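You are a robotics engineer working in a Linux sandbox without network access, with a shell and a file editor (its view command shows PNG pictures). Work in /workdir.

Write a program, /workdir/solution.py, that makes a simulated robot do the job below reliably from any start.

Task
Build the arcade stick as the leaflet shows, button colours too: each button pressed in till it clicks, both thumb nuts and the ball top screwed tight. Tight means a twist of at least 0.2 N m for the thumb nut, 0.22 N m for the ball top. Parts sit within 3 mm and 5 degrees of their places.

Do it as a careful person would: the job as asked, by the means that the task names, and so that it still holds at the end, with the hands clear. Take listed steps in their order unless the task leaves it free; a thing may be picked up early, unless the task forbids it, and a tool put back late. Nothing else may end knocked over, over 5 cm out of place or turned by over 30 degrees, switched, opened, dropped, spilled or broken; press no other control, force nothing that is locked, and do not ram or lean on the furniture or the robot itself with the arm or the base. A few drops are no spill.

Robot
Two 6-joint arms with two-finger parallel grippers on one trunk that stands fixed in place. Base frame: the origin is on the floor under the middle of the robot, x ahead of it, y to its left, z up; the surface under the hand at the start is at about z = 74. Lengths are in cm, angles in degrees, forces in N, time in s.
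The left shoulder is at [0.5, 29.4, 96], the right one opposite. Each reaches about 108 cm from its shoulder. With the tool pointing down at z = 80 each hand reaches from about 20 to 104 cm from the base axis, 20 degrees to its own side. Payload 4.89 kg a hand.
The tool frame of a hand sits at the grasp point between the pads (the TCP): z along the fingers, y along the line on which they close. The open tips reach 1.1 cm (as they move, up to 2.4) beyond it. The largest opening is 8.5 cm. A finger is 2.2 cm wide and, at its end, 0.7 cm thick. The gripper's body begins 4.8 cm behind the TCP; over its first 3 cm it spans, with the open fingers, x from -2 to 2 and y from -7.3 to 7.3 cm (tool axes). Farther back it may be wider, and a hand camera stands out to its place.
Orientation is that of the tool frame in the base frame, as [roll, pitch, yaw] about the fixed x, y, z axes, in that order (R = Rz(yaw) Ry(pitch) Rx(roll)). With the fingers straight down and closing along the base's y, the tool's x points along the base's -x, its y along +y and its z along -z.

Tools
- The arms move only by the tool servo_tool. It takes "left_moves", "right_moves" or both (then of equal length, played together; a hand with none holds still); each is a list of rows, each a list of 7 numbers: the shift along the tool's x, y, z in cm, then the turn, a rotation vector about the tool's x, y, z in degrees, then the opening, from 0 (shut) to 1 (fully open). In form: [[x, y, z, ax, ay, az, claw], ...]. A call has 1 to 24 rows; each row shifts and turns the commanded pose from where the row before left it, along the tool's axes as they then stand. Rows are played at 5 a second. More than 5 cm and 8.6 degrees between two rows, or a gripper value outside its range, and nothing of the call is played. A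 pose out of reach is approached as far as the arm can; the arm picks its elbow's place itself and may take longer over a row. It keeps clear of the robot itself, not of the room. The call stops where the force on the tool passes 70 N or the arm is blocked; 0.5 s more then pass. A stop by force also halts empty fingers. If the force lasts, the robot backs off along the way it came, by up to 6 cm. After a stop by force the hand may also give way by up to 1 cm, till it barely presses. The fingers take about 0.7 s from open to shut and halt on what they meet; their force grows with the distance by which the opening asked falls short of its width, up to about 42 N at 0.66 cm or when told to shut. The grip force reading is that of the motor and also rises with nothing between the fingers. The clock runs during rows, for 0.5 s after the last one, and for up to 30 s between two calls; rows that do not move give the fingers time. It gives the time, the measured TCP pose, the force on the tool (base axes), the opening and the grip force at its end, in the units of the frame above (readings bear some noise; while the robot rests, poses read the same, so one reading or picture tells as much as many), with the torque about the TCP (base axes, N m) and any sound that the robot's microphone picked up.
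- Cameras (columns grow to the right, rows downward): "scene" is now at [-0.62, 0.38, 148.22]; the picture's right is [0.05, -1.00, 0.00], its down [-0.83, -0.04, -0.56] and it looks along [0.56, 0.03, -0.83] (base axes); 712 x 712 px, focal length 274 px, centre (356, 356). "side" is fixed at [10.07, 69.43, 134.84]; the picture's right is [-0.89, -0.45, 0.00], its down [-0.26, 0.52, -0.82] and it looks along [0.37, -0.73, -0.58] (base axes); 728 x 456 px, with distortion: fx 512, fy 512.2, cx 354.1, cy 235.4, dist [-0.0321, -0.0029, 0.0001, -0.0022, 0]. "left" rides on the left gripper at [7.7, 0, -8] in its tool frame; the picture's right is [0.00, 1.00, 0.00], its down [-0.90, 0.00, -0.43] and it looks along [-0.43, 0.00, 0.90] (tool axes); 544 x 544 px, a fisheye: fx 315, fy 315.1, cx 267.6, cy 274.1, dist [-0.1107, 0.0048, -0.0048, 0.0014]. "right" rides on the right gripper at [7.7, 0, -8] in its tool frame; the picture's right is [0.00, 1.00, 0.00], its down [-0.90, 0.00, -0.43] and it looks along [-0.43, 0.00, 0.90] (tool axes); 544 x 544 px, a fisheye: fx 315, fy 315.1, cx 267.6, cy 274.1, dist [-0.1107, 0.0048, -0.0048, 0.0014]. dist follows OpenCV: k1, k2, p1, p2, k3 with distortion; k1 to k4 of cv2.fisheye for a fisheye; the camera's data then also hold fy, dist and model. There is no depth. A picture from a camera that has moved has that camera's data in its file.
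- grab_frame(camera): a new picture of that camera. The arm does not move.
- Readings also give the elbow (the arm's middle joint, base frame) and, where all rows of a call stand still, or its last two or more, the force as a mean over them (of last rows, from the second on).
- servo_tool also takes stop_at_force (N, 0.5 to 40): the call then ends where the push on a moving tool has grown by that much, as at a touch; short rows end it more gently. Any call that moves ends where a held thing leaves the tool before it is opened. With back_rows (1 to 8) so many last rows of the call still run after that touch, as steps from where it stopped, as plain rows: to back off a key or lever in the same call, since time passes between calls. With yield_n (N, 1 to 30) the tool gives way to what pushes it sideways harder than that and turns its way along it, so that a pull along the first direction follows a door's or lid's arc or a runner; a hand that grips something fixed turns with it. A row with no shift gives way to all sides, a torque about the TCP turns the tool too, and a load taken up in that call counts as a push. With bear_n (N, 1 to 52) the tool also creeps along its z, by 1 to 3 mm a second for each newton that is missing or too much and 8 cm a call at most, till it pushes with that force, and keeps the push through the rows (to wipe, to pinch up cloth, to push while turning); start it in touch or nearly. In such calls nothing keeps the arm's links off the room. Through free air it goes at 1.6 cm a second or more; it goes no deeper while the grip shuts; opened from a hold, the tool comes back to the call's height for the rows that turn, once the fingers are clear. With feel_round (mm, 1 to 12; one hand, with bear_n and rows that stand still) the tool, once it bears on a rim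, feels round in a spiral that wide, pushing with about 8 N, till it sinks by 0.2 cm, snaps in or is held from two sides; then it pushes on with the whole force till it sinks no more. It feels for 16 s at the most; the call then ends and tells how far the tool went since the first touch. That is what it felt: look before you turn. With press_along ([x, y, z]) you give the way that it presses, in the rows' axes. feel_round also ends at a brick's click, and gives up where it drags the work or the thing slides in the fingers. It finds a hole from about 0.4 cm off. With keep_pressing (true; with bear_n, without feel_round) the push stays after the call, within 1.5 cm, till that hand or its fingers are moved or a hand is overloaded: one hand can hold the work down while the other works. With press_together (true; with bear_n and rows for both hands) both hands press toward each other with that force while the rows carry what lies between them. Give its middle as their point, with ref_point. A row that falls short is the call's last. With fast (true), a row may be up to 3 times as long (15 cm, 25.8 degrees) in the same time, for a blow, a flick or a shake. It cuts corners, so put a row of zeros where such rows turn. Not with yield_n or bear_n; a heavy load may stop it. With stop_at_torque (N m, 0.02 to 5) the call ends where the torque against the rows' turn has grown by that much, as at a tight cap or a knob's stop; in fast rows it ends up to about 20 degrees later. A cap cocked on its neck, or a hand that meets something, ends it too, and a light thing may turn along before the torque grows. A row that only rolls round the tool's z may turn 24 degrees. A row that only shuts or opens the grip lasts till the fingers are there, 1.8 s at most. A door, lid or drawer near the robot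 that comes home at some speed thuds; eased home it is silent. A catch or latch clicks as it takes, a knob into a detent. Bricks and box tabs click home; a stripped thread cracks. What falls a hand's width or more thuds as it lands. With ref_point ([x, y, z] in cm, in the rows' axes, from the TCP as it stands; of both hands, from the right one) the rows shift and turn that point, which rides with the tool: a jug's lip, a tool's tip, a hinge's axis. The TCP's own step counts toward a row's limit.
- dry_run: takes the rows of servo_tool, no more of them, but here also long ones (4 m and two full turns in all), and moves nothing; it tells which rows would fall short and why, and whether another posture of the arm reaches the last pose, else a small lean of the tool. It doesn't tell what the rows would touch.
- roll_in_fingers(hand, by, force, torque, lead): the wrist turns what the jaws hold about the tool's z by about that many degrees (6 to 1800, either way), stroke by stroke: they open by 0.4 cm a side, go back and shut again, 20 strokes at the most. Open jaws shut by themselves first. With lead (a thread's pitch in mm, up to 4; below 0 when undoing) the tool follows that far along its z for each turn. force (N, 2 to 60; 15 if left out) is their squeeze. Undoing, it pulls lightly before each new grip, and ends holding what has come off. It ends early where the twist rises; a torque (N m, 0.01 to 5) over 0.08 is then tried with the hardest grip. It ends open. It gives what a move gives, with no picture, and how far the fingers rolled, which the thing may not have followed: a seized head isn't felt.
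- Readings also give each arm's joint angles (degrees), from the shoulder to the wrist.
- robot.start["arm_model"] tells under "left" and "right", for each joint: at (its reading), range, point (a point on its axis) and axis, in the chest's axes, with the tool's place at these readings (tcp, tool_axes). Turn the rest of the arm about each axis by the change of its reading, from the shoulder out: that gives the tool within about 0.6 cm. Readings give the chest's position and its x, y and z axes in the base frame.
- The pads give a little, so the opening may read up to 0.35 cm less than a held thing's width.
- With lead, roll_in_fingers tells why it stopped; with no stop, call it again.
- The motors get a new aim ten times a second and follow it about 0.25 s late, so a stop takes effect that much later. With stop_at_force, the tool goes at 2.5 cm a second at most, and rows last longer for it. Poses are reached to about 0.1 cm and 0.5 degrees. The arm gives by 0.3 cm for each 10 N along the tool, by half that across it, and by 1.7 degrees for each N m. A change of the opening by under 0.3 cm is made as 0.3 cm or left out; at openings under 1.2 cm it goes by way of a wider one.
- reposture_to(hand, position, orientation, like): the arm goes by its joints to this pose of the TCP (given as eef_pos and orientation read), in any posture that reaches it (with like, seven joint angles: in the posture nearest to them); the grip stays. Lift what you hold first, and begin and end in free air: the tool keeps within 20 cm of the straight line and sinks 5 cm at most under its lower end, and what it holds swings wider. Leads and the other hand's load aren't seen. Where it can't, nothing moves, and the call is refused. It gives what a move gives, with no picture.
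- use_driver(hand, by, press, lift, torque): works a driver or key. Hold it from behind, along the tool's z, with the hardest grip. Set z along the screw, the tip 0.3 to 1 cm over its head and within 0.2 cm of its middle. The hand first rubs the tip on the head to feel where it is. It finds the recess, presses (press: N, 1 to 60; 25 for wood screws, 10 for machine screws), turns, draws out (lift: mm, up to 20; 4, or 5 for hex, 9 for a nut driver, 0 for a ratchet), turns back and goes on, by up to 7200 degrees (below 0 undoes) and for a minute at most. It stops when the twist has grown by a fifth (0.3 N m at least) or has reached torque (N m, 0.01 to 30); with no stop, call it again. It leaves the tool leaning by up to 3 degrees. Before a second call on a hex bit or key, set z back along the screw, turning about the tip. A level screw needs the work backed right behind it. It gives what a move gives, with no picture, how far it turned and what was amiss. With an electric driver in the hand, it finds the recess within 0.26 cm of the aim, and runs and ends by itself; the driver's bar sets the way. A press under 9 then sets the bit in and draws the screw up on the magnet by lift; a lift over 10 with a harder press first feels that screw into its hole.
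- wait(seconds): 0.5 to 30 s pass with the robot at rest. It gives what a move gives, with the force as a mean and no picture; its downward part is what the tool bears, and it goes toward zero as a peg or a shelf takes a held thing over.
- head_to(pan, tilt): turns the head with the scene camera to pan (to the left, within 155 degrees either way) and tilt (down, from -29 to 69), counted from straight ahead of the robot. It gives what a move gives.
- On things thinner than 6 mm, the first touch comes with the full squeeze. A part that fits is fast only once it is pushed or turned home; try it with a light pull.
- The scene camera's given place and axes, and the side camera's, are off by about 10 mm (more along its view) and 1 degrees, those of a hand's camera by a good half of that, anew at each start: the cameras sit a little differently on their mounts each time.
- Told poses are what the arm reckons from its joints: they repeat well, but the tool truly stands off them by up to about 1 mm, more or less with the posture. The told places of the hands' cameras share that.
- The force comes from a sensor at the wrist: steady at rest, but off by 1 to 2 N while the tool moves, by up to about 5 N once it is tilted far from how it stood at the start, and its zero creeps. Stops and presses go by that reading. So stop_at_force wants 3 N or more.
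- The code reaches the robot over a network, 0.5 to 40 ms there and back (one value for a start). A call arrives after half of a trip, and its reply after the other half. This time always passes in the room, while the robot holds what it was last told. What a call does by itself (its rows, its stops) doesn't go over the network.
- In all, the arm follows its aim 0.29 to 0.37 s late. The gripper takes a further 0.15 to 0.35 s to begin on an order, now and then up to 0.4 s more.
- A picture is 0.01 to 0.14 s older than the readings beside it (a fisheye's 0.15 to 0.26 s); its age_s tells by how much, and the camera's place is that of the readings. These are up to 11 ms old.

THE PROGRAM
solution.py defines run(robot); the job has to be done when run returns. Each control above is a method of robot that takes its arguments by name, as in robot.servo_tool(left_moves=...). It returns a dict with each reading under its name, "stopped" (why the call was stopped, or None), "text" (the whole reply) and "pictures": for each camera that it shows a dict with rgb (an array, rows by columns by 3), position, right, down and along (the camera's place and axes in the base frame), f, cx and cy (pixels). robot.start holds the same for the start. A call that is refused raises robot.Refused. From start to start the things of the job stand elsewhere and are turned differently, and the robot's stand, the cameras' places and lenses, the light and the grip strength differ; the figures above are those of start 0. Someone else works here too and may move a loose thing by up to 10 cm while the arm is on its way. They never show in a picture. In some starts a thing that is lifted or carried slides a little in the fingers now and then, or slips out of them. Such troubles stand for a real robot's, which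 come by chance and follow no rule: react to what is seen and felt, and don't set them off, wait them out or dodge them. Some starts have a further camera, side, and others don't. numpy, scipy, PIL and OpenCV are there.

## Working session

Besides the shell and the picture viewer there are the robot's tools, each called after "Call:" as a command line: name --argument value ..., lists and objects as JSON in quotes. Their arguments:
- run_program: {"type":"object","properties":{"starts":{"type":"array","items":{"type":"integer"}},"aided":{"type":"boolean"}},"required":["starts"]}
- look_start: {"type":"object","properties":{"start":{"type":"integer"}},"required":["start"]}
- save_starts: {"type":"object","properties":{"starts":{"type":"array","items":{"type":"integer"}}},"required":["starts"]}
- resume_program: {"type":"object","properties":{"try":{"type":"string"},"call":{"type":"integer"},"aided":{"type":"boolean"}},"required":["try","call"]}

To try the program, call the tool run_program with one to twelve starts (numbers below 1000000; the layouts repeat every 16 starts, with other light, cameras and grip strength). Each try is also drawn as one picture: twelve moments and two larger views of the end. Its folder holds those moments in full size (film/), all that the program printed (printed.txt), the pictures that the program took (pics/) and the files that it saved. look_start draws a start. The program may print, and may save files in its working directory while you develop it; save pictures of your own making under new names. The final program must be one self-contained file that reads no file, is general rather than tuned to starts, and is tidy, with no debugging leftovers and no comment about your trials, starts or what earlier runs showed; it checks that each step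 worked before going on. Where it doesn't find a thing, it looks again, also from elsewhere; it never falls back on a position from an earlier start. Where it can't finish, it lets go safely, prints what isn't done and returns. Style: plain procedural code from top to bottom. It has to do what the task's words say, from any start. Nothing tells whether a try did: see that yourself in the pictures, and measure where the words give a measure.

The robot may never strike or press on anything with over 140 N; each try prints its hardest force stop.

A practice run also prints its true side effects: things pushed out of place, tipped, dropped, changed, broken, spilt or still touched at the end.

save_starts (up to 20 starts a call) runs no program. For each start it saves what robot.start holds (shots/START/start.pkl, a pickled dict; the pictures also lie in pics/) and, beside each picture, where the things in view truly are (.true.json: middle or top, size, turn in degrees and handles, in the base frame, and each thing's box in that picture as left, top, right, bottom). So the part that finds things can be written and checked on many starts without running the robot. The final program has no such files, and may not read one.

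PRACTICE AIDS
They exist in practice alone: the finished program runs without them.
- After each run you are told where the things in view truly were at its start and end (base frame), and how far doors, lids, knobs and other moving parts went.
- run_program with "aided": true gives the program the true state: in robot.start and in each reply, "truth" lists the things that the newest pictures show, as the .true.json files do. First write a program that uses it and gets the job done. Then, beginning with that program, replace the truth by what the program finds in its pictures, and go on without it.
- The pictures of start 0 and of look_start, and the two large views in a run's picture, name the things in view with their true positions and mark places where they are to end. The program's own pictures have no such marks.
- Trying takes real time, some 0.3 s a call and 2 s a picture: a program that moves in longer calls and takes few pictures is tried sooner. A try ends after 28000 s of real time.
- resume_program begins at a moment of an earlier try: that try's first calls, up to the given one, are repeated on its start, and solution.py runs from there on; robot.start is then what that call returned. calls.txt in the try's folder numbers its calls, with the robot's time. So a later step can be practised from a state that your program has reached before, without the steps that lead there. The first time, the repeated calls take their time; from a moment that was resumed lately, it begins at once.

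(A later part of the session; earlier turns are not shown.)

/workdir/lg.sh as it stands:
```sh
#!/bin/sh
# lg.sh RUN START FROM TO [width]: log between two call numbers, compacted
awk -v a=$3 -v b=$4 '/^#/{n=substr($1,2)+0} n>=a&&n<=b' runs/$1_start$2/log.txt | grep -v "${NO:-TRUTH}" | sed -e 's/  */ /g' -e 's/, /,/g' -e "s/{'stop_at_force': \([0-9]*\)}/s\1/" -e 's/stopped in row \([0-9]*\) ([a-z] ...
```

Call:
run_program --starts '[80,81,82,83,85,86,87,89,91,92,93,94]' --aided true

```text
start 80: the program ran to its end; ended at 1439 s after 641 calls; force stops 0; side effects: none; picture: runs/016_start80/film.png
truly, at the start (base frame, cm): encoder board middle [40.0, 3.5, 75.2], turned -90.0 degrees; lever unit middle [34.6, 13.3, 78.6], turned -5.0 degrees; top panel middle [51.5, 30.5, 76.6], turned 0.0 degrees; shaft sleeve middle [44.1, -3.2, 76.2], turned 37.0 degrees; dust washer middle [44.2, -26.5, 75.7], turned -90.0 degrees; thumb nut middle [43.8, -20.5, 75.3], turned -55.0 degrees; thumb nut middle [36.4, -7.7, 75.3], turned -123.0 degrees; ball top middle [35.3, -17.8, 76.3], turned -64.0 degrees; blue arcade button middle [56.6, -20.0, 76.0], turned -90.0 degrees; blue arcade button middle [47.3, -31.7, 76.0], turned 79.0 degrees; red arcade button middle [62.8, -13.5, 76.0], turned -90.0 degrees; red arcade button middle [50.4, -20.0, 76.0], turned -90.0 degrees; yellow arcade button middle [72.2, -23.4, 75.4], turned -12.0 degrees; yellow arcade button middle [48.1, -12.9, 76.0], turned -173.0 degrees; green arcade button middle [56.6, -26.5, 76.0], turned -90.0 degrees; green arcade button middle [62.8, -20.0, 76.0], turned -90.0 degrees
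truly, at the end (base frame, cm): encoder board middle [55.7, 1.1, 76.4], turned -92.0 degrees; lever unit middle [55.5, 12.6, 79.3], turned -1.0 degrees; top panel middle [55.8, 5.1, 79.5], turned -92.0 degrees; shaft sleeve middle [55.6, 12.6, 80.8], turned 5.0 degrees; dust washer middle [55.6, 12.6, 79.8], turned -92.0 degrees; thumb nut middle [49.8, 16.1, 80.4], turned -124.0 degrees; thumb nut middle [61.8, -5.9, 80.4], turned -177.0 degrees; ball top middle [55.5, 12.6, 84.0], turned 21.0 degrees; blue arcade button middle [55.9, 6.9, 79.1], turned -101.0 degrees; blue arcade button middle [52.0, 7.0, 79.1], turned 167.0 degrees; red arcade button middle [57.1, 3.0, 79.1], turned -65.0 degrees; red arcade button middle [53.2, 3.2, 79.1], turned -101.0 degrees; yellow arcade button middle [53.1, -0.6, 79.1], turned -11.0 degrees; yellow arcade button middle [57.0, -0.8, 79.1], turned 144.0 degrees; green arcade button middle [52.2, -4.4, 79.1], turned -92.0 degrees; green arcade button middle [56.1, -4.5, 79.1], turned -101.0 degrees
[#48] lever unit: the case is not where it was
[#375] blue button: a finger met something beside the button
[#641] The arcade stick is built.
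[#641] cpu 64 s, real 1769 s

start 81: the program ran to its end; ended at 1443 s after 639 calls; force stops 0; side effects: none; picture: runs/016_start81/film.png
truly, at the start (base frame, cm): encoder board middle [35.0, -1.5, 75.2], turned -90.0 degrees; lever unit middle [37.8, 8.1, 78.6], turned -157.0 degrees; top panel middle [46.5, 25.5, 76.6], turned 0.0 degrees; shaft sleeve middle [39.4, -2.4, 76.2], turned 143.0 degrees; dust washer middle [39.2, -31.5, 75.7], turned -90.0 degrees; thumb nut middle [40.5, -5.9, 75.3], turned 93.0 degrees; thumb nut middle [29.0, -17.1, 75.3], turned 99.0 degrees; ball top middle [38.0, -14.5, 76.3], turned 12.0 degrees; blue arcade button middle [51.6, -25.0, 76.0], turned -90.0 degrees; blue arcade button middle [33.3, -30.0, 76.0], turned -145.0 degrees; red arcade button middle [60.6, -16.9, 76.0], turned -117.0 degrees; red arcade button middle [52.5, -18.6, 76.0], turned -100.0 degrees; yellow arcade button middle [59.1, -38.5, 76.0], turned 44.0 degrees; yellow arcade button middle [43.8, -20.6, 76.0], turned -163.0 degrees; green arcade button middle [51.6, -31.5, 76.0], turned -90.0 degrees; green arcade button middle [57.8, -25.0, 76.0], turned -90.0 degrees
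truly, at the end (base frame, cm): encoder board middle [51.0, -3.9, 76.4], turned -89.0 degrees; lever unit middle [50.5, 7.5, 79.3], turned -179.0 degrees; top panel middle [51.0, 0.0, 79.5], turned -90.0 degrees; shaft sleeve middle [50.6, 7.5, 80.8], turned 137.0 degrees; dust washer middle [50.5, 7.4, 79.8], turned -79.0 degrees; thumb nut middle [44.7, 10.8, 80.4], turned 66.0 degrees; thumb nut middle [57.3, -10.8, 80.4], turned 53.0 degrees; ball top middle [50.5, 7.5, 84.0], turned 91.0 degrees; blue arcade button middle [47.1, 1.8, 79.1], turned -133.0 degrees; blue arcade button middle [51.0, 1.8, 79.1], turned -117.0 degrees; red arcade button middle [52.4, -2.0, 79.1], turned -107.0 degrees; red arcade button middle [48.5, -2.0, 79.1], turned -138.0 degrees; yellow arcade button middle [48.5, -5.8, 79.1], turned -9.0 degrees; yellow arcade button middle [52.4, -5.8, 79.1], turned -171.0 degrees; green arcade button middle [47.6, -9.6, 79.1], turned -90.0 degrees; green arcade button middle [51.5, -9.6, 79.1], turned -91.0 degrees
[#639] The arcade stick is built.
[#639] cpu 70 s, real 1849 s

start 82: the program ran to its end; ended at 1644 s after 743 calls; force stops 0; side effects: none; picture: runs/016_start82/film.png
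truly, at the start (base frame, cm): encoder board middle [43.5, 9.0, 75.2], turned -110.0 degrees; lever unit middle [43.3, 21.3, 78.6], turned 75.0 degrees; top panel middle [51.5, 35.5, 76.6], turned 0.0 degrees; shaft sleeve middle [31.9, -12.0, 74.6], turned -86.0 degrees; dust washer middle [44.2, -21.5, 75.7], turned -90.0 degrees; thumb nut middle [32.9, -6.3, 75.0], turned 36.0 degrees; thumb nut middle [37.0, -1.0, 75.3], turned -90.0 degrees; ball top middle [34.4, -20.1, 76.3], turned -110.0 degrees; blue arcade button middle [45.4, -15.0, 76.0], turned 88.0 degrees; blue arcade button middle [41.9, -31.2, 75.7], turned 172.0 degrees; red arcade button middle [60.9, -11.7, 76.0], turned 163.0 degrees; red arcade button middle [34.7, 6.2, 76.0], turned -167.0 degrees; yellow arcade button middle [68.8, -28.0, 75.6], turned -125.0 degrees; yellow arcade button middle [48.6, -6.8, 76.0], turned -95.0 degrees; green arcade button middle [56.6, -18.8, 76.0], turned -15.0 degrees; green arcade button middle [54.0, -12.8, 76.0], turned -117.0 degrees
truly, at the end (base frame, cm): encoder board middle [55.9, 6.1, 76.4], turned -90.0 degrees; lever unit middle [55.3, 17.6, 79.3], turned 91.0 degrees; top panel middle [55.9, 10.1, 79.5], turned -90.0 degrees; shaft sleeve middle [55.3, 17.6, 80.8], turned -148.0 degrees; dust washer middle [55.3, 17.6, 79.8], turned -100.0 degrees; thumb nut middle [62.2, -0.6, 80.4], turned 48.0 degrees; thumb nut middle [49.5, 20.8, 80.4], turned -160.0 degrees; ball top middle [55.3, 17.6, 84.0], turned 150.0 degrees; blue arcade button middle [55.9, 11.9, 79.1], turned 65.0 degrees; blue arcade button middle [52.0, 11.9, 79.1], turned -170.0 degrees; red arcade button middle [53.4, 8.1, 79.1], turned 143.0 degrees; red arcade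 button middle [57.3, 8.1, 79.1], turned 144.0 degrees; yellow arcade button middle [53.4, 4.3, 79.1], turned 56.0 degrees; yellow arcade button middle [57.3, 4.3, 79.1], turned -146.0 degrees; green arcade button middle [56.5, 0.5, 79.1], turned -27.0 degrees; green arcade button middle [52.6, 0.5, 79.1], turned -134.0 degrees
[#37] lever unit: the lever unit has been moved
[#743] The arcade stick is built.
[#743] cpu 89 s, real 2177 s

start 83: the program ran to its end; ended at 1474 s after 674 calls; force stops 0; side effects: none; picture: runs/016_start83/film.png
truly, at the start (base frame, cm): encoder board middle [30.0, 3.5, 75.2], turned -90.0 degrees; lever unit middle [25.9, 14.8, 78.6], turned -172.0 degrees; top panel middle [41.5, 30.5, 76.6], turned 0.0 degrees; shaft sleeve middle [23.7, 1.8, 76.2], turned 135.0 degrees; dust washer middle [34.2, -26.5, 75.7], turned -90.0 degrees; thumb nut middle [29.7, -7.7, 75.3], turned -89.0 degrees; thumb nut middle [34.9, 1.9, 75.3], turned 10.0 degrees; ball top middle [24.6, -13.4, 76.3], turned -144.0 degrees; blue arcade button middle [40.1, -20.1, 76.0], turned -9.0 degrees; blue arcade button middle [28.3, -29.6, 76.0], turned 6.0 degrees; red arcade button middle [52.8, -13.5, 76.0], turned -90.0 degrees; red arcade button middle [24.5, -4.2, 76.0], turned -89.0 degrees; yellow arcade button middle [60.0, -26.7, 75.4], turned 12.0 degrees; yellow arcade button middle [40.4, -13.5, 76.0], turned -90.0 degrees; green arcade button middle [46.9, -23.0, 76.0], turned -130.0 degrees; green arcade button middle [52.8, -20.0, 76.0], turned -90.0 degrees
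truly, at the end (base frame, cm): encoder board middle [45.9, 1.1, 76.4], turned -90.0 degrees; lever unit middle [45.3, 12.6, 79.3], turned -179.0 degrees; top panel middle [45.9, 5.0, 79.5], turned -90.0 degrees; shaft sleeve middle [45.4, 12.5, 80.8], turned 88.0 degrees; dust washer middle [45.3, 12.5, 79.8], turned -90.0 degrees; thumb nut middle [52.3, -5.7, 80.4], turned -156.0 degrees; thumb nut middle [39.5, 15.8, 80.4], turned -20.0 degrees; ball top middle [45.3, 12.6, 84.0], turned -63.0 degrees; blue arcade button middle [45.9, 6.8, 79.1], turned -19.0 degrees; blue arcade button middle [42.0, 6.8, 79.1], turned -143.0 degrees; red arcade button middle [43.4, 3.0, 79.1], turned -137.0 degrees; red arcade button middle [47.3, 3.1, 79.1], turned -134.0 degrees; yellow arcade button middle [43.4, -0.8, 79.1], turned 11.0 degrees; yellow arcade button middle [47.3, -0.7, 79.1], turned -135.0 degrees; green arcade button middle [42.6, -4.6, 79.1], turned -134.0 degrees; green arcade button middle [46.5, -4.6, 79.1], turned -102.0 degrees
[#674] The arcade stick is built.
[#674] cpu 64 s, real 1860 s

start 85: the program ran to its end; ended at 1438 s after 631 calls; force stops 0; side effects: none; picture: runs/016_start85/film.png
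truly, at the start (base frame, cm): encoder board middle [48.0, 7.0, 75.2], turned -93.0 degrees; lever unit middle [50.0, 19.5, 78.6], turned -90.0 degrees; top panel middle [61.5, 35.5, 76.6], turned 0.0 degrees; shaft sleeve middle [54.7, 10.4, 76.2], turned 63.0 degrees; dust washer middle [54.2, -21.5, 75.7], turned -90.0 degrees; thumb nut middle [49.1, -1.0, 75.3], turned 57.0 degrees; thumb nut middle [42.6, 4.6, 74.8], turned -88.0 degrees; ball top middle [44.7, -14.8, 76.3], turned 122.0 degrees; blue arcade button middle [66.6, -15.0, 76.0], turned -90.0 degrees; blue arcade button middle [47.7, -25.5, 76.0], turned 140.0 degrees; red arcade button middle [70.1, -5.9, 76.0], turned -178.0 degrees; red arcade button middle [52.1, -14.6, 76.0], turned 103.0 degrees; yellow arcade button middle [82.2, -22.5, 75.4], turned 136.0 degrees; yellow arcade button middle [60.4, -8.5, 76.0], turned -90.0 degrees; green arcade button middle [66.6, -21.5, 76.0], turned -90.0 degrees; green arcade button middle [76.1, -12.0, 76.0], turned 103.0 degrees
truly, at the end (base frame, cm): encoder board middle [65.9, 6.1, 76.4], turned -90.0 degrees; lever unit middle [65.5, 17.6, 79.3], turned -89.0 degrees; top panel middle [65.9, 10.1, 79.5], turned -90.0 degrees; shaft sleeve middle [65.5, 17.6, 80.8], turned 52.0 degrees; dust washer middle [65.5, 17.6, 79.8], turned -104.0 degrees; thumb nut middle [72.3, -0.8, 80.4], turned 13.0 degrees; thumb nut middle [59.7, 20.9, 80.4], turned -153.0 degrees; ball top middle [65.5, 17.6, 84.0], turned -152.0 degrees; blue arcade button middle [65.9, 11.9, 79.1], turned -101.0 degrees; blue arcade button middle [62.0, 11.9, 79.1], turned 135.0 degrees; red arcade button middle [63.4, 8.1, 79.1], turned 170.0 degrees; red arcade button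 middle [67.3, 8.1, 79.1], turned 80.0 degrees; yellow arcade button middle [63.4, 4.3, 79.1], turned 82.0 degrees; yellow arcade button middle [67.3, 4.3, 79.1], turned -135.0 degrees; green arcade button middle [62.6, 0.5, 79.1], turned -105.0 degrees; green arcade button middle [66.5, 0.5, 79.1], turned 94.0 degrees
[#631] The arcade stick is built.
[#631] cpu 68 s, real 1774 s

start 86: the program ran to its end; ended at 1447 s after 651 calls; force stops 0; side effects: none; picture: runs/016_start86/film.png
truly, at the start (base frame, cm): encoder board middle [40.0, 8.5, 75.2], turned -90.0 degrees; lever unit middle [41.8, 16.9, 78.6], turned 79.0 degrees; top panel middle [51.5, 35.5, 76.6], turned 0.0 degrees; shaft sleeve middle [44.1, 5.1, 76.2], turned 72.0 degrees; dust washer middle [44.2, -21.5, 75.7], turned -90.0 degrees; thumb nut middle [33.8, 3.5, 75.3], turned -33.0 degrees; thumb nut middle [35.3, -5.0, 75.3], turned -118.0 degrees; ball top middle [37.3, -12.9, 76.3], turned -171.0 degrees; blue arcade button middle [56.6, -15.0, 76.0], turned -90.0 degrees; blue arcade button middle [43.1, -28.6, 76.0], turned -67.0 degrees; red arcade button middle [64.5, -9.7, 76.0], turned -173.0 degrees; red arcade button middle [50.4, -15.0, 76.0], turned -90.0 degrees; yellow arcade button middle [65.9, -22.4, 76.0], turned 86.0 degrees; yellow arcade button middle [50.4, -8.5, 76.0], turned -90.0 degrees; green arcade button middle [56.6, -21.5, 76.0], turned -90.0 degrees; green arcade button middle [62.8, -15.0, 76.0], turned -90.0 degrees
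truly, at the end (base frame, cm): encoder board middle [56.0, 6.1, 76.4], turned -90.0 degrees; lever unit middle [55.5, 17.5, 79.3], turned -179.0 degrees; top panel middle [56.0, 10.0, 79.5], turned -90.0 degrees; shaft sleeve middle [55.5, 17.5, 80.8], turned 33.0 degrees; dust washer middle [55.5, 17.5, 79.8], turned -107.0 degrees; thumb nut middle [62.3, -0.8, 80.4], turned -21.0 degrees; thumb nut middle [49.7, 20.8, 80.4], turned 158.0 degrees; ball top middle [55.5, 17.5, 84.0], turned -134.0 degrees; blue arcade button middle [56.0, 11.8, 79.1], turned -100.0 degrees; blue arcade button middle [52.1, 11.8, 79.1], turned -108.0 degrees; red arcade button middle [57.4, 8.0, 79.1], turned 167.0 degrees; red arcade button middle [53.5, 8.0, 79.1], turned -112.0 degrees; yellow arcade button middle [53.4, 4.2, 79.1], turned 78.0 degrees; yellow arcade button middle [57.3, 4.2, 79.1], turned -135.0 degrees; green arcade button middle [56.5, 0.4, 79.1], turned -100.0 degrees; green arcade button middle [52.6, 0.4, 79.1], turned -101.0 degrees
[#145] thumb nut: the thumb nut slipped out of the fingers
[#205] thumb nut: the thumb nut slipped out of the fingers
[#651] The arcade stick is built.
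[#651] cpu 74 s, real 1752 s

start 87: the program ran to its end; ended at 1408 s after 608 calls; force stops 0; side effects: none; picture: runs/016_start87/film.png
truly, at the start (base frame, cm): encoder board middle [32.1, 9.7, 75.2], turned 56.0 degrees; lever unit middle [31.0, 21.5, 78.6], turned 99.0 degrees; top panel middle [41.5, 35.5, 76.6], turned 0.0 degrees; shaft sleeve middle [23.8, -10.4, 76.2], turned -65.0 degrees; dust washer middle [34.2, -21.5, 75.7], turned -90.0 degrees; thumb nut middle [33.4, -3.6, 75.3], turned 71.0 degrees; thumb nut middle [25.5, -4.5, 75.3], turned 43.0 degrees; ball top middle [28.0, -15.0, 76.6], turned -90.0 degrees; blue arcade button middle [46.6, -15.0, 76.0], turned -90.0 degrees; blue arcade button middle [25.4, -20.7, 76.0], turned -118.0 degrees; red arcade button middle [53.8, -5.6, 76.0], turned 5.0 degrees; red arcade button middle [40.4, -15.0, 76.0], turned -90.0 degrees; yellow arcade button middle [61.5, -21.4, 75.4], turned 149.0 degrees; yellow arcade button middle [40.9, -6.5, 76.0], turned -154.0 degrees; green arcade button middle [46.6, -21.5, 76.0], turned -90.0 degrees; green arcade button middle [52.8, -15.0, 76.0], turned -90.0 degrees
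truly, at the end (base frame, cm): encoder board middle [45.9, 6.0, 76.4], turned -90.0 degrees; lever unit middle [45.5, 17.5, 79.3], turned 91.0 degrees; top panel middle [46.0, 10.0, 79.5], turned -91.0 degrees; shaft sleeve middle [45.5, 17.6, 80.8], turned -103.0 degrees; dust washer middle [45.5, 17.5, 79.8], turned -101.0 degrees; thumb nut middle [52.2, -0.8, 80.4], turned 3.0 degrees; thumb nut middle [39.7, 20.9, 80.4], turned -30.0 degrees; ball top middle [45.5, 17.5, 84.0], turned -11.0 degrees; blue arcade button middle [42.1, 11.9, 79.1], turned -112.0 degrees; blue arcade button middle [46.0, 11.8, 79.1], turned -151.0 degrees; red arcade button middle [47.3, 8.0, 79.1], turned -82.0 degrees; red arcade button middle [43.4, 8.1, 79.1], turned -112.0 degrees; yellow arcade button middle [43.4, 4.3, 79.1], turned 108.0 degrees; yellow arcade button middle [47.3, 4.2, 79.1], turned 125.0 degrees; green arcade button middle [42.6, 0.5, 79.1], turned -99.0 degrees; green arcade button middle [46.5, 0.4, 79.1], turned -112.0 degrees
[#608] The arcade stick is built.
[#608] cpu 65 s, real 1804 s

start 89: the program ran to its end; ended at 1399 s after 625 calls; force stops 0; side effects: none; picture: runs/016_start89/film.png
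truly, at the start (base frame, cm): encoder board middle [37.0, -0.4, 75.2], turned 160.0 degrees; lever unit middle [32.7, 16.9, 78.6], turned -89.0 degrees; top panel middle [46.5, 30.5, 76.6], turned 0.0 degrees; shaft sleeve middle [33.0, -13.5, 76.2], turned -90.0 degrees; dust washer middle [39.2, -26.5, 75.7], turned -90.0 degrees; thumb nut middle [40.0, -15.2, 75.3], turned -106.0 degrees; thumb nut middle [37.4, -6.8, 75.3], turned -134.0 degrees; ball top middle [28.9, -17.9, 76.3], turned -25.0 degrees; blue arcade button middle [51.6, -20.0, 76.0], turned -90.0 degrees; blue arcade button middle [34.4, -32.9, 76.0], turned -67.0 degrees; red arcade button middle [57.8, -13.5, 76.0], turned -90.0 degrees; red arcade button middle [39.0, -20.6, 76.0], turned -27.0 degrees; yellow arcade button middle [53.3, -34.7, 76.0], turned -90.0 degrees; yellow arcade button middle [45.4, -13.5, 76.0], turned -90.0 degrees; green arcade button middle [51.6, -26.5, 76.0], turned -90.0 degrees; green arcade button middle [59.4, -19.9, 76.0], turned -3.0 degrees
truly, at the end (base frame, cm): encoder board middle [50.9, 1.0, 76.4], turned -90.0 degrees; lever unit middle [50.5, 12.5, 79.3], turned -89.0 degrees; top panel middle [51.0, 5.0, 79.5], turned -91.0 degrees; shaft sleeve middle [50.5, 12.5, 80.8], turned -123.0 degrees; dust washer middle [50.5, 12.5, 79.8], turned -89.0 degrees; thumb nut middle [44.7, 15.8, 80.4], turned -177.0 degrees; thumb nut middle [57.3, -5.8, 80.4], turned 173.0 degrees; ball top middle [50.5, 12.5, 84.0], turned -17.0 degrees; blue arcade button middle [51.0, 6.8, 79.1], turned -99.0 degrees; blue arcade button middle [47.1, 6.9, 79.1], turned -107.0 degrees; red arcade button middle [48.5, 3.0, 79.1], turned -136.0 degrees; red arcade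 button middle [52.4, 3.0, 79.1], turned -36.0 degrees; yellow arcade button middle [48.4, -0.8, 79.1], turned -81.0 degrees; yellow arcade button middle [52.3, -0.8, 79.1], turned -138.0 degrees; green arcade button middle [47.6, -4.6, 79.1], turned -90.0 degrees; green arcade button middle [51.5, -4.6, 79.1], turned -8.0 degrees
[#168] thumb nut: the fingers did not shut on the thumb nut
[#625] The arcade stick is built.
[#625] cpu 67 s, real 1674 s

start 91: the program ran to its end; ended at 1431 s after 633 calls; force stops 0; side effects: none; picture: runs/016_start91/film.png
truly, at the start (base frame, cm): encoder board middle [40.0, 8.5, 75.2], turned -90.0 degrees; lever unit middle [38.8, 20.2, 78.6], turned 20.0 degrees; top panel middle [51.5, 35.5, 76.6], turned 0.0 degrees; shaft sleeve middle [33.8, -14.1, 76.2], turned 132.0 degrees; dust washer middle [44.2, -21.5, 75.7], turned -90.0 degrees; thumb nut middle [37.6, -12.7, 75.3], turned 174.0 degrees; thumb nut middle [34.2, 10.1, 75.3], turned 127.0 degrees; ball top middle [43.5, -14.0, 76.3], turned 80.0 degrees; blue arcade button middle [56.6, -15.0, 76.0], turned -90.0 degrees; blue arcade button middle [37.6, -28.2, 76.0], turned 172.0 degrees; red arcade button middle [64.3, -6.8, 76.0], turned 131.0 degrees; red arcade button middle [49.3, -14.1, 76.0], turned 138.0 degrees; yellow arcade button middle [67.6, -23.3, 75.7], turned -154.0 degrees; yellow arcade button middle [43.6, -1.9, 76.0], turned -112.0 degrees; green arcade button middle [56.6, -21.5, 76.0], turned -90.0 degrees; green arcade button middle [62.8, -15.0, 76.0], turned -90.0 degrees
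truly, at the end (base frame, cm): encoder board middle [56.0, 6.0, 76.4], turned -90.0 degrees; lever unit middle [55.4, 17.5, 79.3], turned 1.0 degrees; top panel middle [56.0, 10.0, 79.5], turned -90.0 degrees; shaft sleeve middle [55.4, 17.5, 80.8], turned 106.0 degrees; dust washer middle [55.4, 17.5, 79.8], turned -101.0 degrees; thumb nut middle [49.6, 20.8, 80.4], turned 80.0 degrees; thumb nut middle [62.3, -0.7, 80.4], turned 46.0 degrees; ball top middle [55.4, 17.5, 84.0], turned 166.0 degrees; blue arcade button middle [56.0, 11.8, 79.1], turned -98.0 degrees; blue arcade button middle [52.1, 11.8, 79.1], turned 140.0 degrees; red arcade button middle [53.5, 8.0, 79.1], turned 160.0 degrees; red arcade button middle [57.4, 8.0, 79.1], turned 118.0 degrees; yellow arcade button middle [53.5, 4.2, 79.1], turned -153.0 degrees; yellow arcade button middle [57.4, 4.2, 79.1], turned -139.0 degrees; green arcade button middle [56.5, 0.4, 79.1], turned -98.0 degrees; green arcade button middle [52.6, 0.4, 79.1], turned -98.0 degrees
[#633] The arcade stick is built.
[#633] cpu 69 s, real 1751 s

start 92: the program ran to its end; ended at 1504 s after 651 calls; force stops 0; side effects: none; picture: runs/016_start92/film.png
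truly, at the start (base frame, cm): encoder board middle [40.0, 8.5, 75.2], turned -90.0 degrees; lever unit middle [37.0, 18.3, 78.6], turned -69.0 degrees; top panel middle [51.5, 35.5, 76.6], turned 0.0 degrees; shaft sleeve middle [32.8, 9.4, 75.6], turned 115.0 degrees; dust washer middle [44.2, -21.5, 75.7], turned -90.0 degrees; thumb nut middle [33.0, -7.5, 75.0], turned 164.0 degrees; thumb nut middle [38.8, 1.5, 75.3], turned 175.0 degrees; ball top middle [34.8, -13.1, 76.3], turned -109.0 degrees; blue arcade button middle [56.6, -15.0, 76.0], turned -90.0 degrees; blue arcade button middle [31.2, -20.0, 75.6], turned -96.0 degrees; red arcade button middle [64.3, -6.0, 76.0], turned 156.0 degrees; red arcade button middle [50.4, -15.0, 76.0], turned -90.0 degrees; yellow arcade button middle [72.3, -21.1, 75.4], turned -122.0 degrees; yellow arcade button middle [49.8, -6.6, 76.0], turned -99.0 degrees; green arcade button middle [56.6, -21.5, 76.0], turned -90.0 degrees; green arcade button middle [65.7, -13.0, 76.0], turned 60.0 degrees
truly, at the end (base frame, cm): encoder board middle [55.9, 6.0, 76.4], turned -90.0 degrees; lever unit middle [55.4, 17.5, 79.3], turned -89.0 degrees; top panel middle [55.9, 10.0, 79.5], turned -90.0 degrees; shaft sleeve middle [55.4, 17.5, 80.8], turned 71.0 degrees; dust washer middle [55.4, 17.5, 79.8], turned -102.0 degrees; thumb nut middle [62.2, -0.8, 80.4], turned 176.0 degrees; thumb nut middle [49.6, 20.8, 80.4], turned 126.0 degrees; ball top middle [55.4, 17.5, 84.0], turned -1.0 degrees; blue arcade button middle [52.0, 11.8, 79.1], turned -99.0 degrees; blue arcade button middle [55.9, 11.8, 79.1], turned -36.0 degrees; red arcade button middle [57.3, 8.0, 79.1], turned 79.0 degrees; red arcade button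 middle [53.4, 8.0, 79.1], turned -111.0 degrees; yellow arcade button middle [53.4, 4.2, 79.1], turned -134.0 degrees; yellow arcade button middle [57.3, 4.2, 79.1], turned -172.0 degrees; green arcade button middle [56.5, 0.4, 79.1], turned -99.0 degrees; green arcade button middle [52.6, 0.4, 79.1], turned 47.0 degrees
[#651] The arcade stick is built.
[#651] cpu 71 s, real 1816 s

start 93: the program ran to its end; ended at 1546 s after 750 calls; force stops 0; side effects: none; picture: runs/016_start93/film.png
truly, at the start (base frame, cm): encoder board middle [30.0, 8.5, 75.2], turned -90.0 degrees; lever unit middle [32.9, 17.5, 78.6], turned -173.0 degrees; top panel middle [41.5, 35.5, 76.6], turned 0.0 degrees; shaft sleeve middle [42.5, -4.4, 76.2], turned -175.0 degrees; dust washer middle [34.2, -21.5, 75.7], turned -90.0 degrees; thumb nut middle [35.0, 1.1, 75.3], turned -110.0 degrees; thumb nut middle [39.3, -9.6, 75.3], turned -81.0 degrees; ball top middle [23.7, 6.9, 76.3], turned -14.0 degrees; blue arcade button middle [49.5, -15.4, 76.0], turned -60.0 degrees; blue arcade button middle [26.1, -24.8, 76.0], turned -131.0 degrees; red arcade button middle [52.8, -8.5, 76.0], turned -90.0 degrees; red arcade button middle [25.0, -8.1, 76.0], turned -8.0 degrees; yellow arcade button middle [52.4, -29.4, 76.0], turned 147.0 degrees; yellow arcade button middle [34.4, -5.1, 76.0], turned 176.0 degrees; green arcade button middle [46.6, -21.5, 76.0], turned -90.0 degrees; green arcade button middle [57.7, -16.6, 75.7], turned 1.0 degrees
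truly, at the end (base frame, cm): encoder board middle [45.9, 5.9, 76.4], turned -90.0 degrees; lever unit middle [45.4, 17.5, 79.3], turned -179.0 degrees; top panel middle [46.0, 10.0, 79.5], turned -90.0 degrees; shaft sleeve middle [45.5, 17.5, 80.8], turned 107.0 degrees; dust washer middle [45.5, 17.5, 79.8], turned -101.0 degrees; thumb nut middle [52.3, -0.8, 80.4], turned 160.0 degrees; thumb nut middle [39.6, 20.8, 80.4], turned -130.0 degrees; ball top middle [45.4, 17.5, 84.0], turned 31.0 degrees; blue arcade button middle [46.0, 11.8, 79.1], turned -81.0 degrees; blue arcade button middle [42.1, 11.9, 79.1], turned 64.0 degrees; red arcade button middle [43.4, 8.0, 79.1], turned -139.0 degrees; red arcade button middle [47.3, 8.0, 79.1], turned -44.0 degrees; yellow arcade button middle [43.4, 4.2, 79.1], turned 99.0 degrees; yellow arcade button middle [47.3, 4.2, 79.1], turned 134.0 degrees; green arcade button middle [42.6, 0.5, 79.1], turned -101.0 degrees; green arcade button middle [46.5, 0.4, 79.1], turned -177.0 degrees
[#173] thumb nut: the fingers did not shut on the thumb nut
[#750] The arcade stick is built.
[#750] cpu 81 s, real 1938 s

start 94: the program ran to its end; ended at 1507 s after 666 calls; force stops 0; side effects: none; picture: runs/016_start94/film.png
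truly, at the start (base frame, cm): encoder board middle [35.0, 8.5, 75.2], turned -90.0 degrees; lever unit middle [35.0, 19.5, 78.6], turned -90.0 degrees; top panel middle [46.5, 35.5, 76.6], turned 0.0 degrees; shaft sleeve middle [30.2, -14.8, 76.2], turned 129.0 degrees; dust washer middle [39.2, -21.5, 75.7], turned -90.0 degrees; thumb nut middle [39.5, 8.7, 75.3], turned -7.0 degrees; thumb nut middle [28.0, 7.8, 75.1], turned 56.0 degrees; ball top middle [29.5, -1.5, 76.3], turned 68.0 degrees; blue arcade button middle [51.6, -15.0, 76.0], turned -90.0 degrees; blue arcade button middle [30.2, -24.5, 76.0], turned 125.0 degrees; red arcade button middle [57.6, -6.0, 76.0], turned 2.0 degrees; red arcade button middle [57.5, -14.1, 76.0], turned 12.0 degrees; yellow arcade button middle [56.2, -29.3, 76.0], turned -26.0 degrees; yellow arcade button middle [39.4, -2.7, 76.0], turned -34.0 degrees; green arcade button middle [51.6, -21.5, 76.0], turned -90.0 degrees; green arcade button middle [38.2, -8.7, 76.0], turned 85.0 degrees
truly, at the end (base frame, cm): encoder board middle [50.9, 6.0, 76.4], turned -90.0 degrees; lever unit middle [50.4, 17.5, 79.3], turned -89.0 degrees; top panel middle [50.8, 10.1, 79.5], turned -90.0 degrees; shaft sleeve middle [50.4, 17.6, 80.8], turned 97.0 degrees; dust washer middle [50.4, 17.6, 79.8], turned -104.0 degrees; thumb nut middle [44.7, 20.9, 80.4], turned -37.0 degrees; thumb nut middle [57.1, -0.8, 80.4], turned 60.0 degrees; ball top middle [50.4, 17.5, 84.0], turned 137.0 degrees; blue arcade button middle [46.9, 11.9, 79.1], turned -111.0 degrees; blue arcade button middle [50.8, 11.9, 79.1], turned 102.0 degrees; red arcade button middle [48.3, 8.1, 79.1], turned -79.0 degrees; red arcade button middle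 [52.2, 8.0, 79.1], turned -10.0 degrees; yellow arcade button middle [48.3, 4.3, 79.1], turned -63.0 degrees; yellow arcade button middle [52.2, 4.2, 79.1], turned -63.0 degrees; green arcade button middle [47.5, 0.5, 79.1], turned -99.0 degrees; green arcade button middle [51.4, 0.4, 79.1], turned 56.0 degrees
[#49] lever unit: the case is not where it was
[#666] The arcade stick is built.
[#666] cpu 73 s, real 1903 s
```

```bash
cd /workdir && ./lg.sh 016 80 20 75 230; echo; ./lg.sh 016 94 26 52 230
```

```text
#20 21 L set_gap<touch_height<calibrate [51.73,29.32,84.88] y-179 Tz -0.02 g 0.0 18.6 
#21 22 L move<touch_height<calibrate [51.63,29.36,81.04] y-179 Tz -0.03 g 0.0 19.4 
#22 25 L feel_down<touch_height<calibrate s3 [51.61,29.35,79.21] y-179 g 0.0 18.7 TOUCH12
 = touch_height <calibrate 76.79 off -0.06
#23 26 L move<calibrate<get_bearings [51.61,29.35,86.39] y-179 Tz -0.03 g 0.0 18.8 
 = calibrate <get_bearings [51.57,30.59,76.8] rv[-0.1,0.1,0.0] mount [0.45,0.71,0.12,0.48,0.17,0.24]
#25 29 L move<travel<find_in_view [51.95,4.08,104.63] y179 g 8.52 0.0 
#26 pic 7 find_in_view<get_bearings
 = find_flat <find_in_view case [55.96,4.91,79.3] rv[-0.0,0.0,-89.9] sup 0.99 n203
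#28 32 L move<travel<find_in_view [56.04,4.85,93.62] y179 g 8.52 0.0 
#29 pic 8 find_in_view<get_bearings
 = find_flat <find_in_view case [56.03,5.04,79.3] rv[0.0,-0.0,-90.0] sup 0.94 n227
#29 STEP mount_in_case ['lever unit']
#31 34 L move<travel<find_in_view [40.0,14.03,87.57] y179 g 8.52 0.1 
#32 pic 9 find_in_view<fetch_flat<mount_in_case
 = find_flat <find_in_view lever unit [34.67,13.34,77.63] rv[0.5,0.1,175.2] sup 0.99 n107
#34 36 L move<travel<find_in_view [34.63,13.32,87.63] y-179 Tz -0.03 g 8.52 0.1 
#35 pic 10 find_in_view<fetch_flat<mount_in_case
 = find_flat <find_in_view lever unit [34.74,13.35,77.62] rv[1.1,1.1,85.1] sup 0.94 n101
#37 38 L move<travel<look_closely [34.77,13.31,86.58] y-170 g 8.52 0.0 
#38 pic 11 look_closely<fetch_flat<mount_in_case
#39 41 L move<travel<look_closely [34.76,13.3,86.6] y119 g 8.52 0.1 
#40 pic 12 look_closely<fetch_flat<mount_in_case
 = fit_flat <fetch_flat lever unit [34.72,13.31,77.76] rv[2.6,1.2,85.3] sup 0.91 n197 d[-0.02,-0.04,0.14]
 = choose_grip <fetch_flat [34.72,13.31,78.41] rv[7.4,179.8,0.0] gap 6.7 room 2.44 cost 0.0
#42 43 L move<travel<grasp [34.72,13.38,85.59] y175 Tz -0.02 g 6.72 0.0 
#43 47 L feel_down<grasp<fetch_flat s5 [34.74,13.35,78.43] y175 Tz -0.03 g 6.72 0.0 
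#44 49 L set_gap<grasp<fetch_flat [34.74,13.33,78.46] y175 F [0.0,0.4,3.2] g 5.29 23.7 
#45 53 L move<travel<carry [55.58,12.6,81.34] y-179 g 5.29 23.5 
#46 pic 13 mount_in_case
 = fit_flat <see_case case [56.03,5.08,79.32] rv[0.1,-0.0,-90.2] sup 0.58 n84 d[0.01,0.04,0.02]
 = fit_held <see_held_flat [55.61,12.69,80.62] rv[0.2,1.0,89.9] sup 0.85 n80 d[0.05,0.11,-0.03]
#47 54 L move<mount_in_case [55.5,12.46,81.17] [179.8,1.1,-179.9] Tz -0.02 g 5.29 23.9 
#48 pic 14 mount_in_case
 = fit_flat <see_case case [56.02,5.07,79.33] rv[0.1,0.0,-90.2] sup 0.42 n62 d[-0.01,-0.01,0.01]
 = find_flat <see_case case None
!!!! lever unit: the case is not where it was
#49 58 L move<travel<carry [34.73,13.42,79.93] y175 g 5.29 24.6 
#50 61 L feel_down<put_down<recover s3 [34.79,13.4,78.48] y175 g 5.29 23.9 TOUCH10
#51 62 L set_gap<release<put_down [34.79,13.4,78.48] y175 g 6.72 0.1 
#52 63 L move<release<put_down [34.76,13.42,86.61] y175 Tz -0.02 g 6.72 0.1 
#52 STEP mount_in_case ['lever unit']
#54 65 L move<travel<find_in_view [34.77,13.5,87.6] y179 Tz -0.03 g 8.52 0.0 
#55 pic 15 find_in_view<fetch_flat<mount_in_case
 = find_flat <find_in_view lever unit [34.82,13.45,77.61] rv[2.4,-0.3,175.5] sup 0.94 n102
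#57 67 L move<travel<look_closely [34.88,13.42,86.59] y-170 Tz -0.02 g 8.52 0.1 
#58 pic 16 look_closely<fetch_flat<mount_in_case
#59 69 L move<travel<look_closely [34.76,13.47,86.57] y119 g 8.52 0.1 
#60 pic 17 look_closely<fetch_flat<mount_in_case
 = fit_flat <fetch_flat lever unit [34.76,13.43,77.71] rv[3.3,-2.1,175.5] sup 0.90 n195 d[-0.06,-0.03,0.1]
 = choose_grip <fetch_flat [34.76,13.43,78.35] rv[6.9,179.9,0.0] gap 6.7 room 2.53 cost 0.0
#62 72 L move<travel<grasp [34.75,13.42,85.58] y175 g 6.72 0.0 
#63 76 L feel_down<grasp<fetch_flat s5 [34.73,13.38,78.4] y175 g 6.72 0.0 
#64 78 L set_gap<grasp<fetch_flat [34.72,13.39,78.42] y175 Tz -0.02 g 5.29 23.9 
#65 81 L move<travel<carry [55.5,12.54,81.29] y179 Tz -0.02 g 5.29 23.1 
#66 pic 18 mount_in_case
 = fit_flat <see_case case [56.04,5.08,79.34] rv[0.0,0.0,-90.1] sup 0.53 n77 d[0.01,0.0,0.01]
 = fit_held <see_held_flat [55.61,12.65,80.6] rv[1.0,-0.5,179.7] sup 0.87 n82 d[0.08,0.07,0.01]
#67 83 L move<mount_in_case [55.5,12.49,81.16] [-179.8,0.6,-179.8] Tz -0.02 g 5.29 23.5 
#68 pic 19 mount_in_case
 = fit_flat <see_case case [56.07,5.09,79.32] rv[0.0,-0.0,-90.1] sup 0.49 n72 d[0.02,0.01,-0.02]
 = fit_held <see_held_flat [55.66,12.57,80.44] rv[-0.4,-0.1,-179.7] sup 0.85 n81 d[0.04,-0.03,-0.02]
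#69 84 L move<mount_in_case [55.36,12.48,80.37] y179 g 5.29 23.5 
#70 86 L feel_down<insert<mount_in_case s3 [55.39,12.46,80.07] y179 Tz -0.03 g 5.29 24.1 TOUCH4
#71 90 L press<insert<mount_in_case {'bear_n': 8,'press_along': [0.012145865676340543,0.0026231202240981186,0.9999227956133724],'feel_round': 2.5} [55.58,12.52,79.12] [179.9,0.6,-179.6] Tz -0.02 g 5.29 23.7 the left tool went sinc
 = insert <mount_in_case 78.40 goal 78.14 enough 78.69
#72 91 L press<mount_in_case {'bear_n': 10,'press_along': [0.012145865676340543,0.0026231202240981186,0.9999227956133724]} [55.59,12.52,79.12] [179.9,0.6,-179.6] F [-2.3,1.3,10.2] Tz -0.02 g 5.29 23.7 
#73 93 L set_gap<release<mount_in_case [55.59,12.52,79.12] [179.9,0.6,-179.6] g 6.32 0.0 
#74 94 L move<release<mount_in_case [55.62,12.53,86.63] [179.9,0.6,-179.6] g 6.32 0.1 
#75 95 L move<mount_in_case [55.65,12.53,87.07] [179.9,0.6,-179.6] Tz -0.02 g 8.52 0.0 

#26 pic 7 find_in_view<get_bearings
 = find_flat <find_in_view case [50.93,10.02,79.27] rv[0.0,-0.0,-89.9] sup 0.89 n229
#28 31 L move<travel<find_in_view [51.03,9.97,93.64] y-180 g 8.52 0.0 
#29 pic 8 find_in_view<get_bearings
 = find_flat <find_in_view case [50.93,10.11,79.25] rv[0.0,-0.0,-90.0] sup 0.89 n215
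#29 STEP mount_in_case ['lever unit']
#31 34 L move<travel<find_in_view [34.97,19.17,87.49] y-180 g 8.52 0.0 
#32 pic 9 find_in_view<fetch_flat<mount_in_case
 = find_flat <find_in_view lever unit None
#34 36 L move<travel<find_in_view [36.94,30.12,87.56] y-180 g 8.52 0.1 
#35 pic 10 find_in_view<fetch_flat<mount_in_case
 = find_flat <find_in_view lever unit [35.0,19.59,77.67] rv[0.3,0.1,0.1] sup 0.96 n104
#37 38 L move<travel<find_in_view [35.01,19.6,87.56] y-179 g 8.52 0.0 
#38 pic 11 find_in_view<fetch_flat<mount_in_case
 = find_flat <find_in_view lever unit [35.03,19.65,77.55] rv[-0.5,0.1,90.2] sup 0.83 n90
#40 40 L move<travel<look_closely [35.01,19.61,86.6] y-161 g 8.52 0.1 
#41 pic 12 look_closely<fetch_flat<mount_in_case
#42 43 L move<travel<look_closely [34.98,19.7,86.59] y128 g 8.52 0.0 
#43 pic 13 look_closely<fetch_flat<mount_in_case
 = fit_flat <fetch_flat lever unit [35.04,19.6,77.74] rv[1.7,1.6,90.0] sup 0.95 n205 d[0.0,-0.05,0.19]
 = choose_grip <fetch_flat [35.04,19.6,78.38] rv[0.1,-180.0,-0.0] gap 6.7 room 1.68 cost 0.0
#45 46 L move<travel<grasp [35.07,19.62,85.48] y-179 g 6.72 0.1 
#46 49 L feel_down<grasp<fetch_flat s5 [35.12,19.58,78.45] y180 g 6.72 0.0 
#47 51 L set_gap<grasp<fetch_flat [35.12,19.57,78.47] y180 g 5.28 40.0 
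#48 55 L move<travel<carry [50.56,17.54,81.42] y180 g 5.28 38.9 
#49 pic 14 mount_in_case
 = fit_flat <see_case case [50.88,10.09,79.2] rv[0.1,0.1,-90.7] sup 0.40 n67 d[-0.06,-0.03,-0.06]
 = find_flat <see_case case None
!!!! lever unit: the case is not where it was
#50 59 L move<travel<carry [35.06,19.6,79.85] y180 g 5.28 38.8 
#51 61 L feel_down<put_down<recover s3 [35.09,19.61,78.47] y180 g 5.28 39.4 TOUCH9
#52 62 L set_gap<release<put_down [35.09,19.61,78.47] y180 g 6.68 0.0 
```

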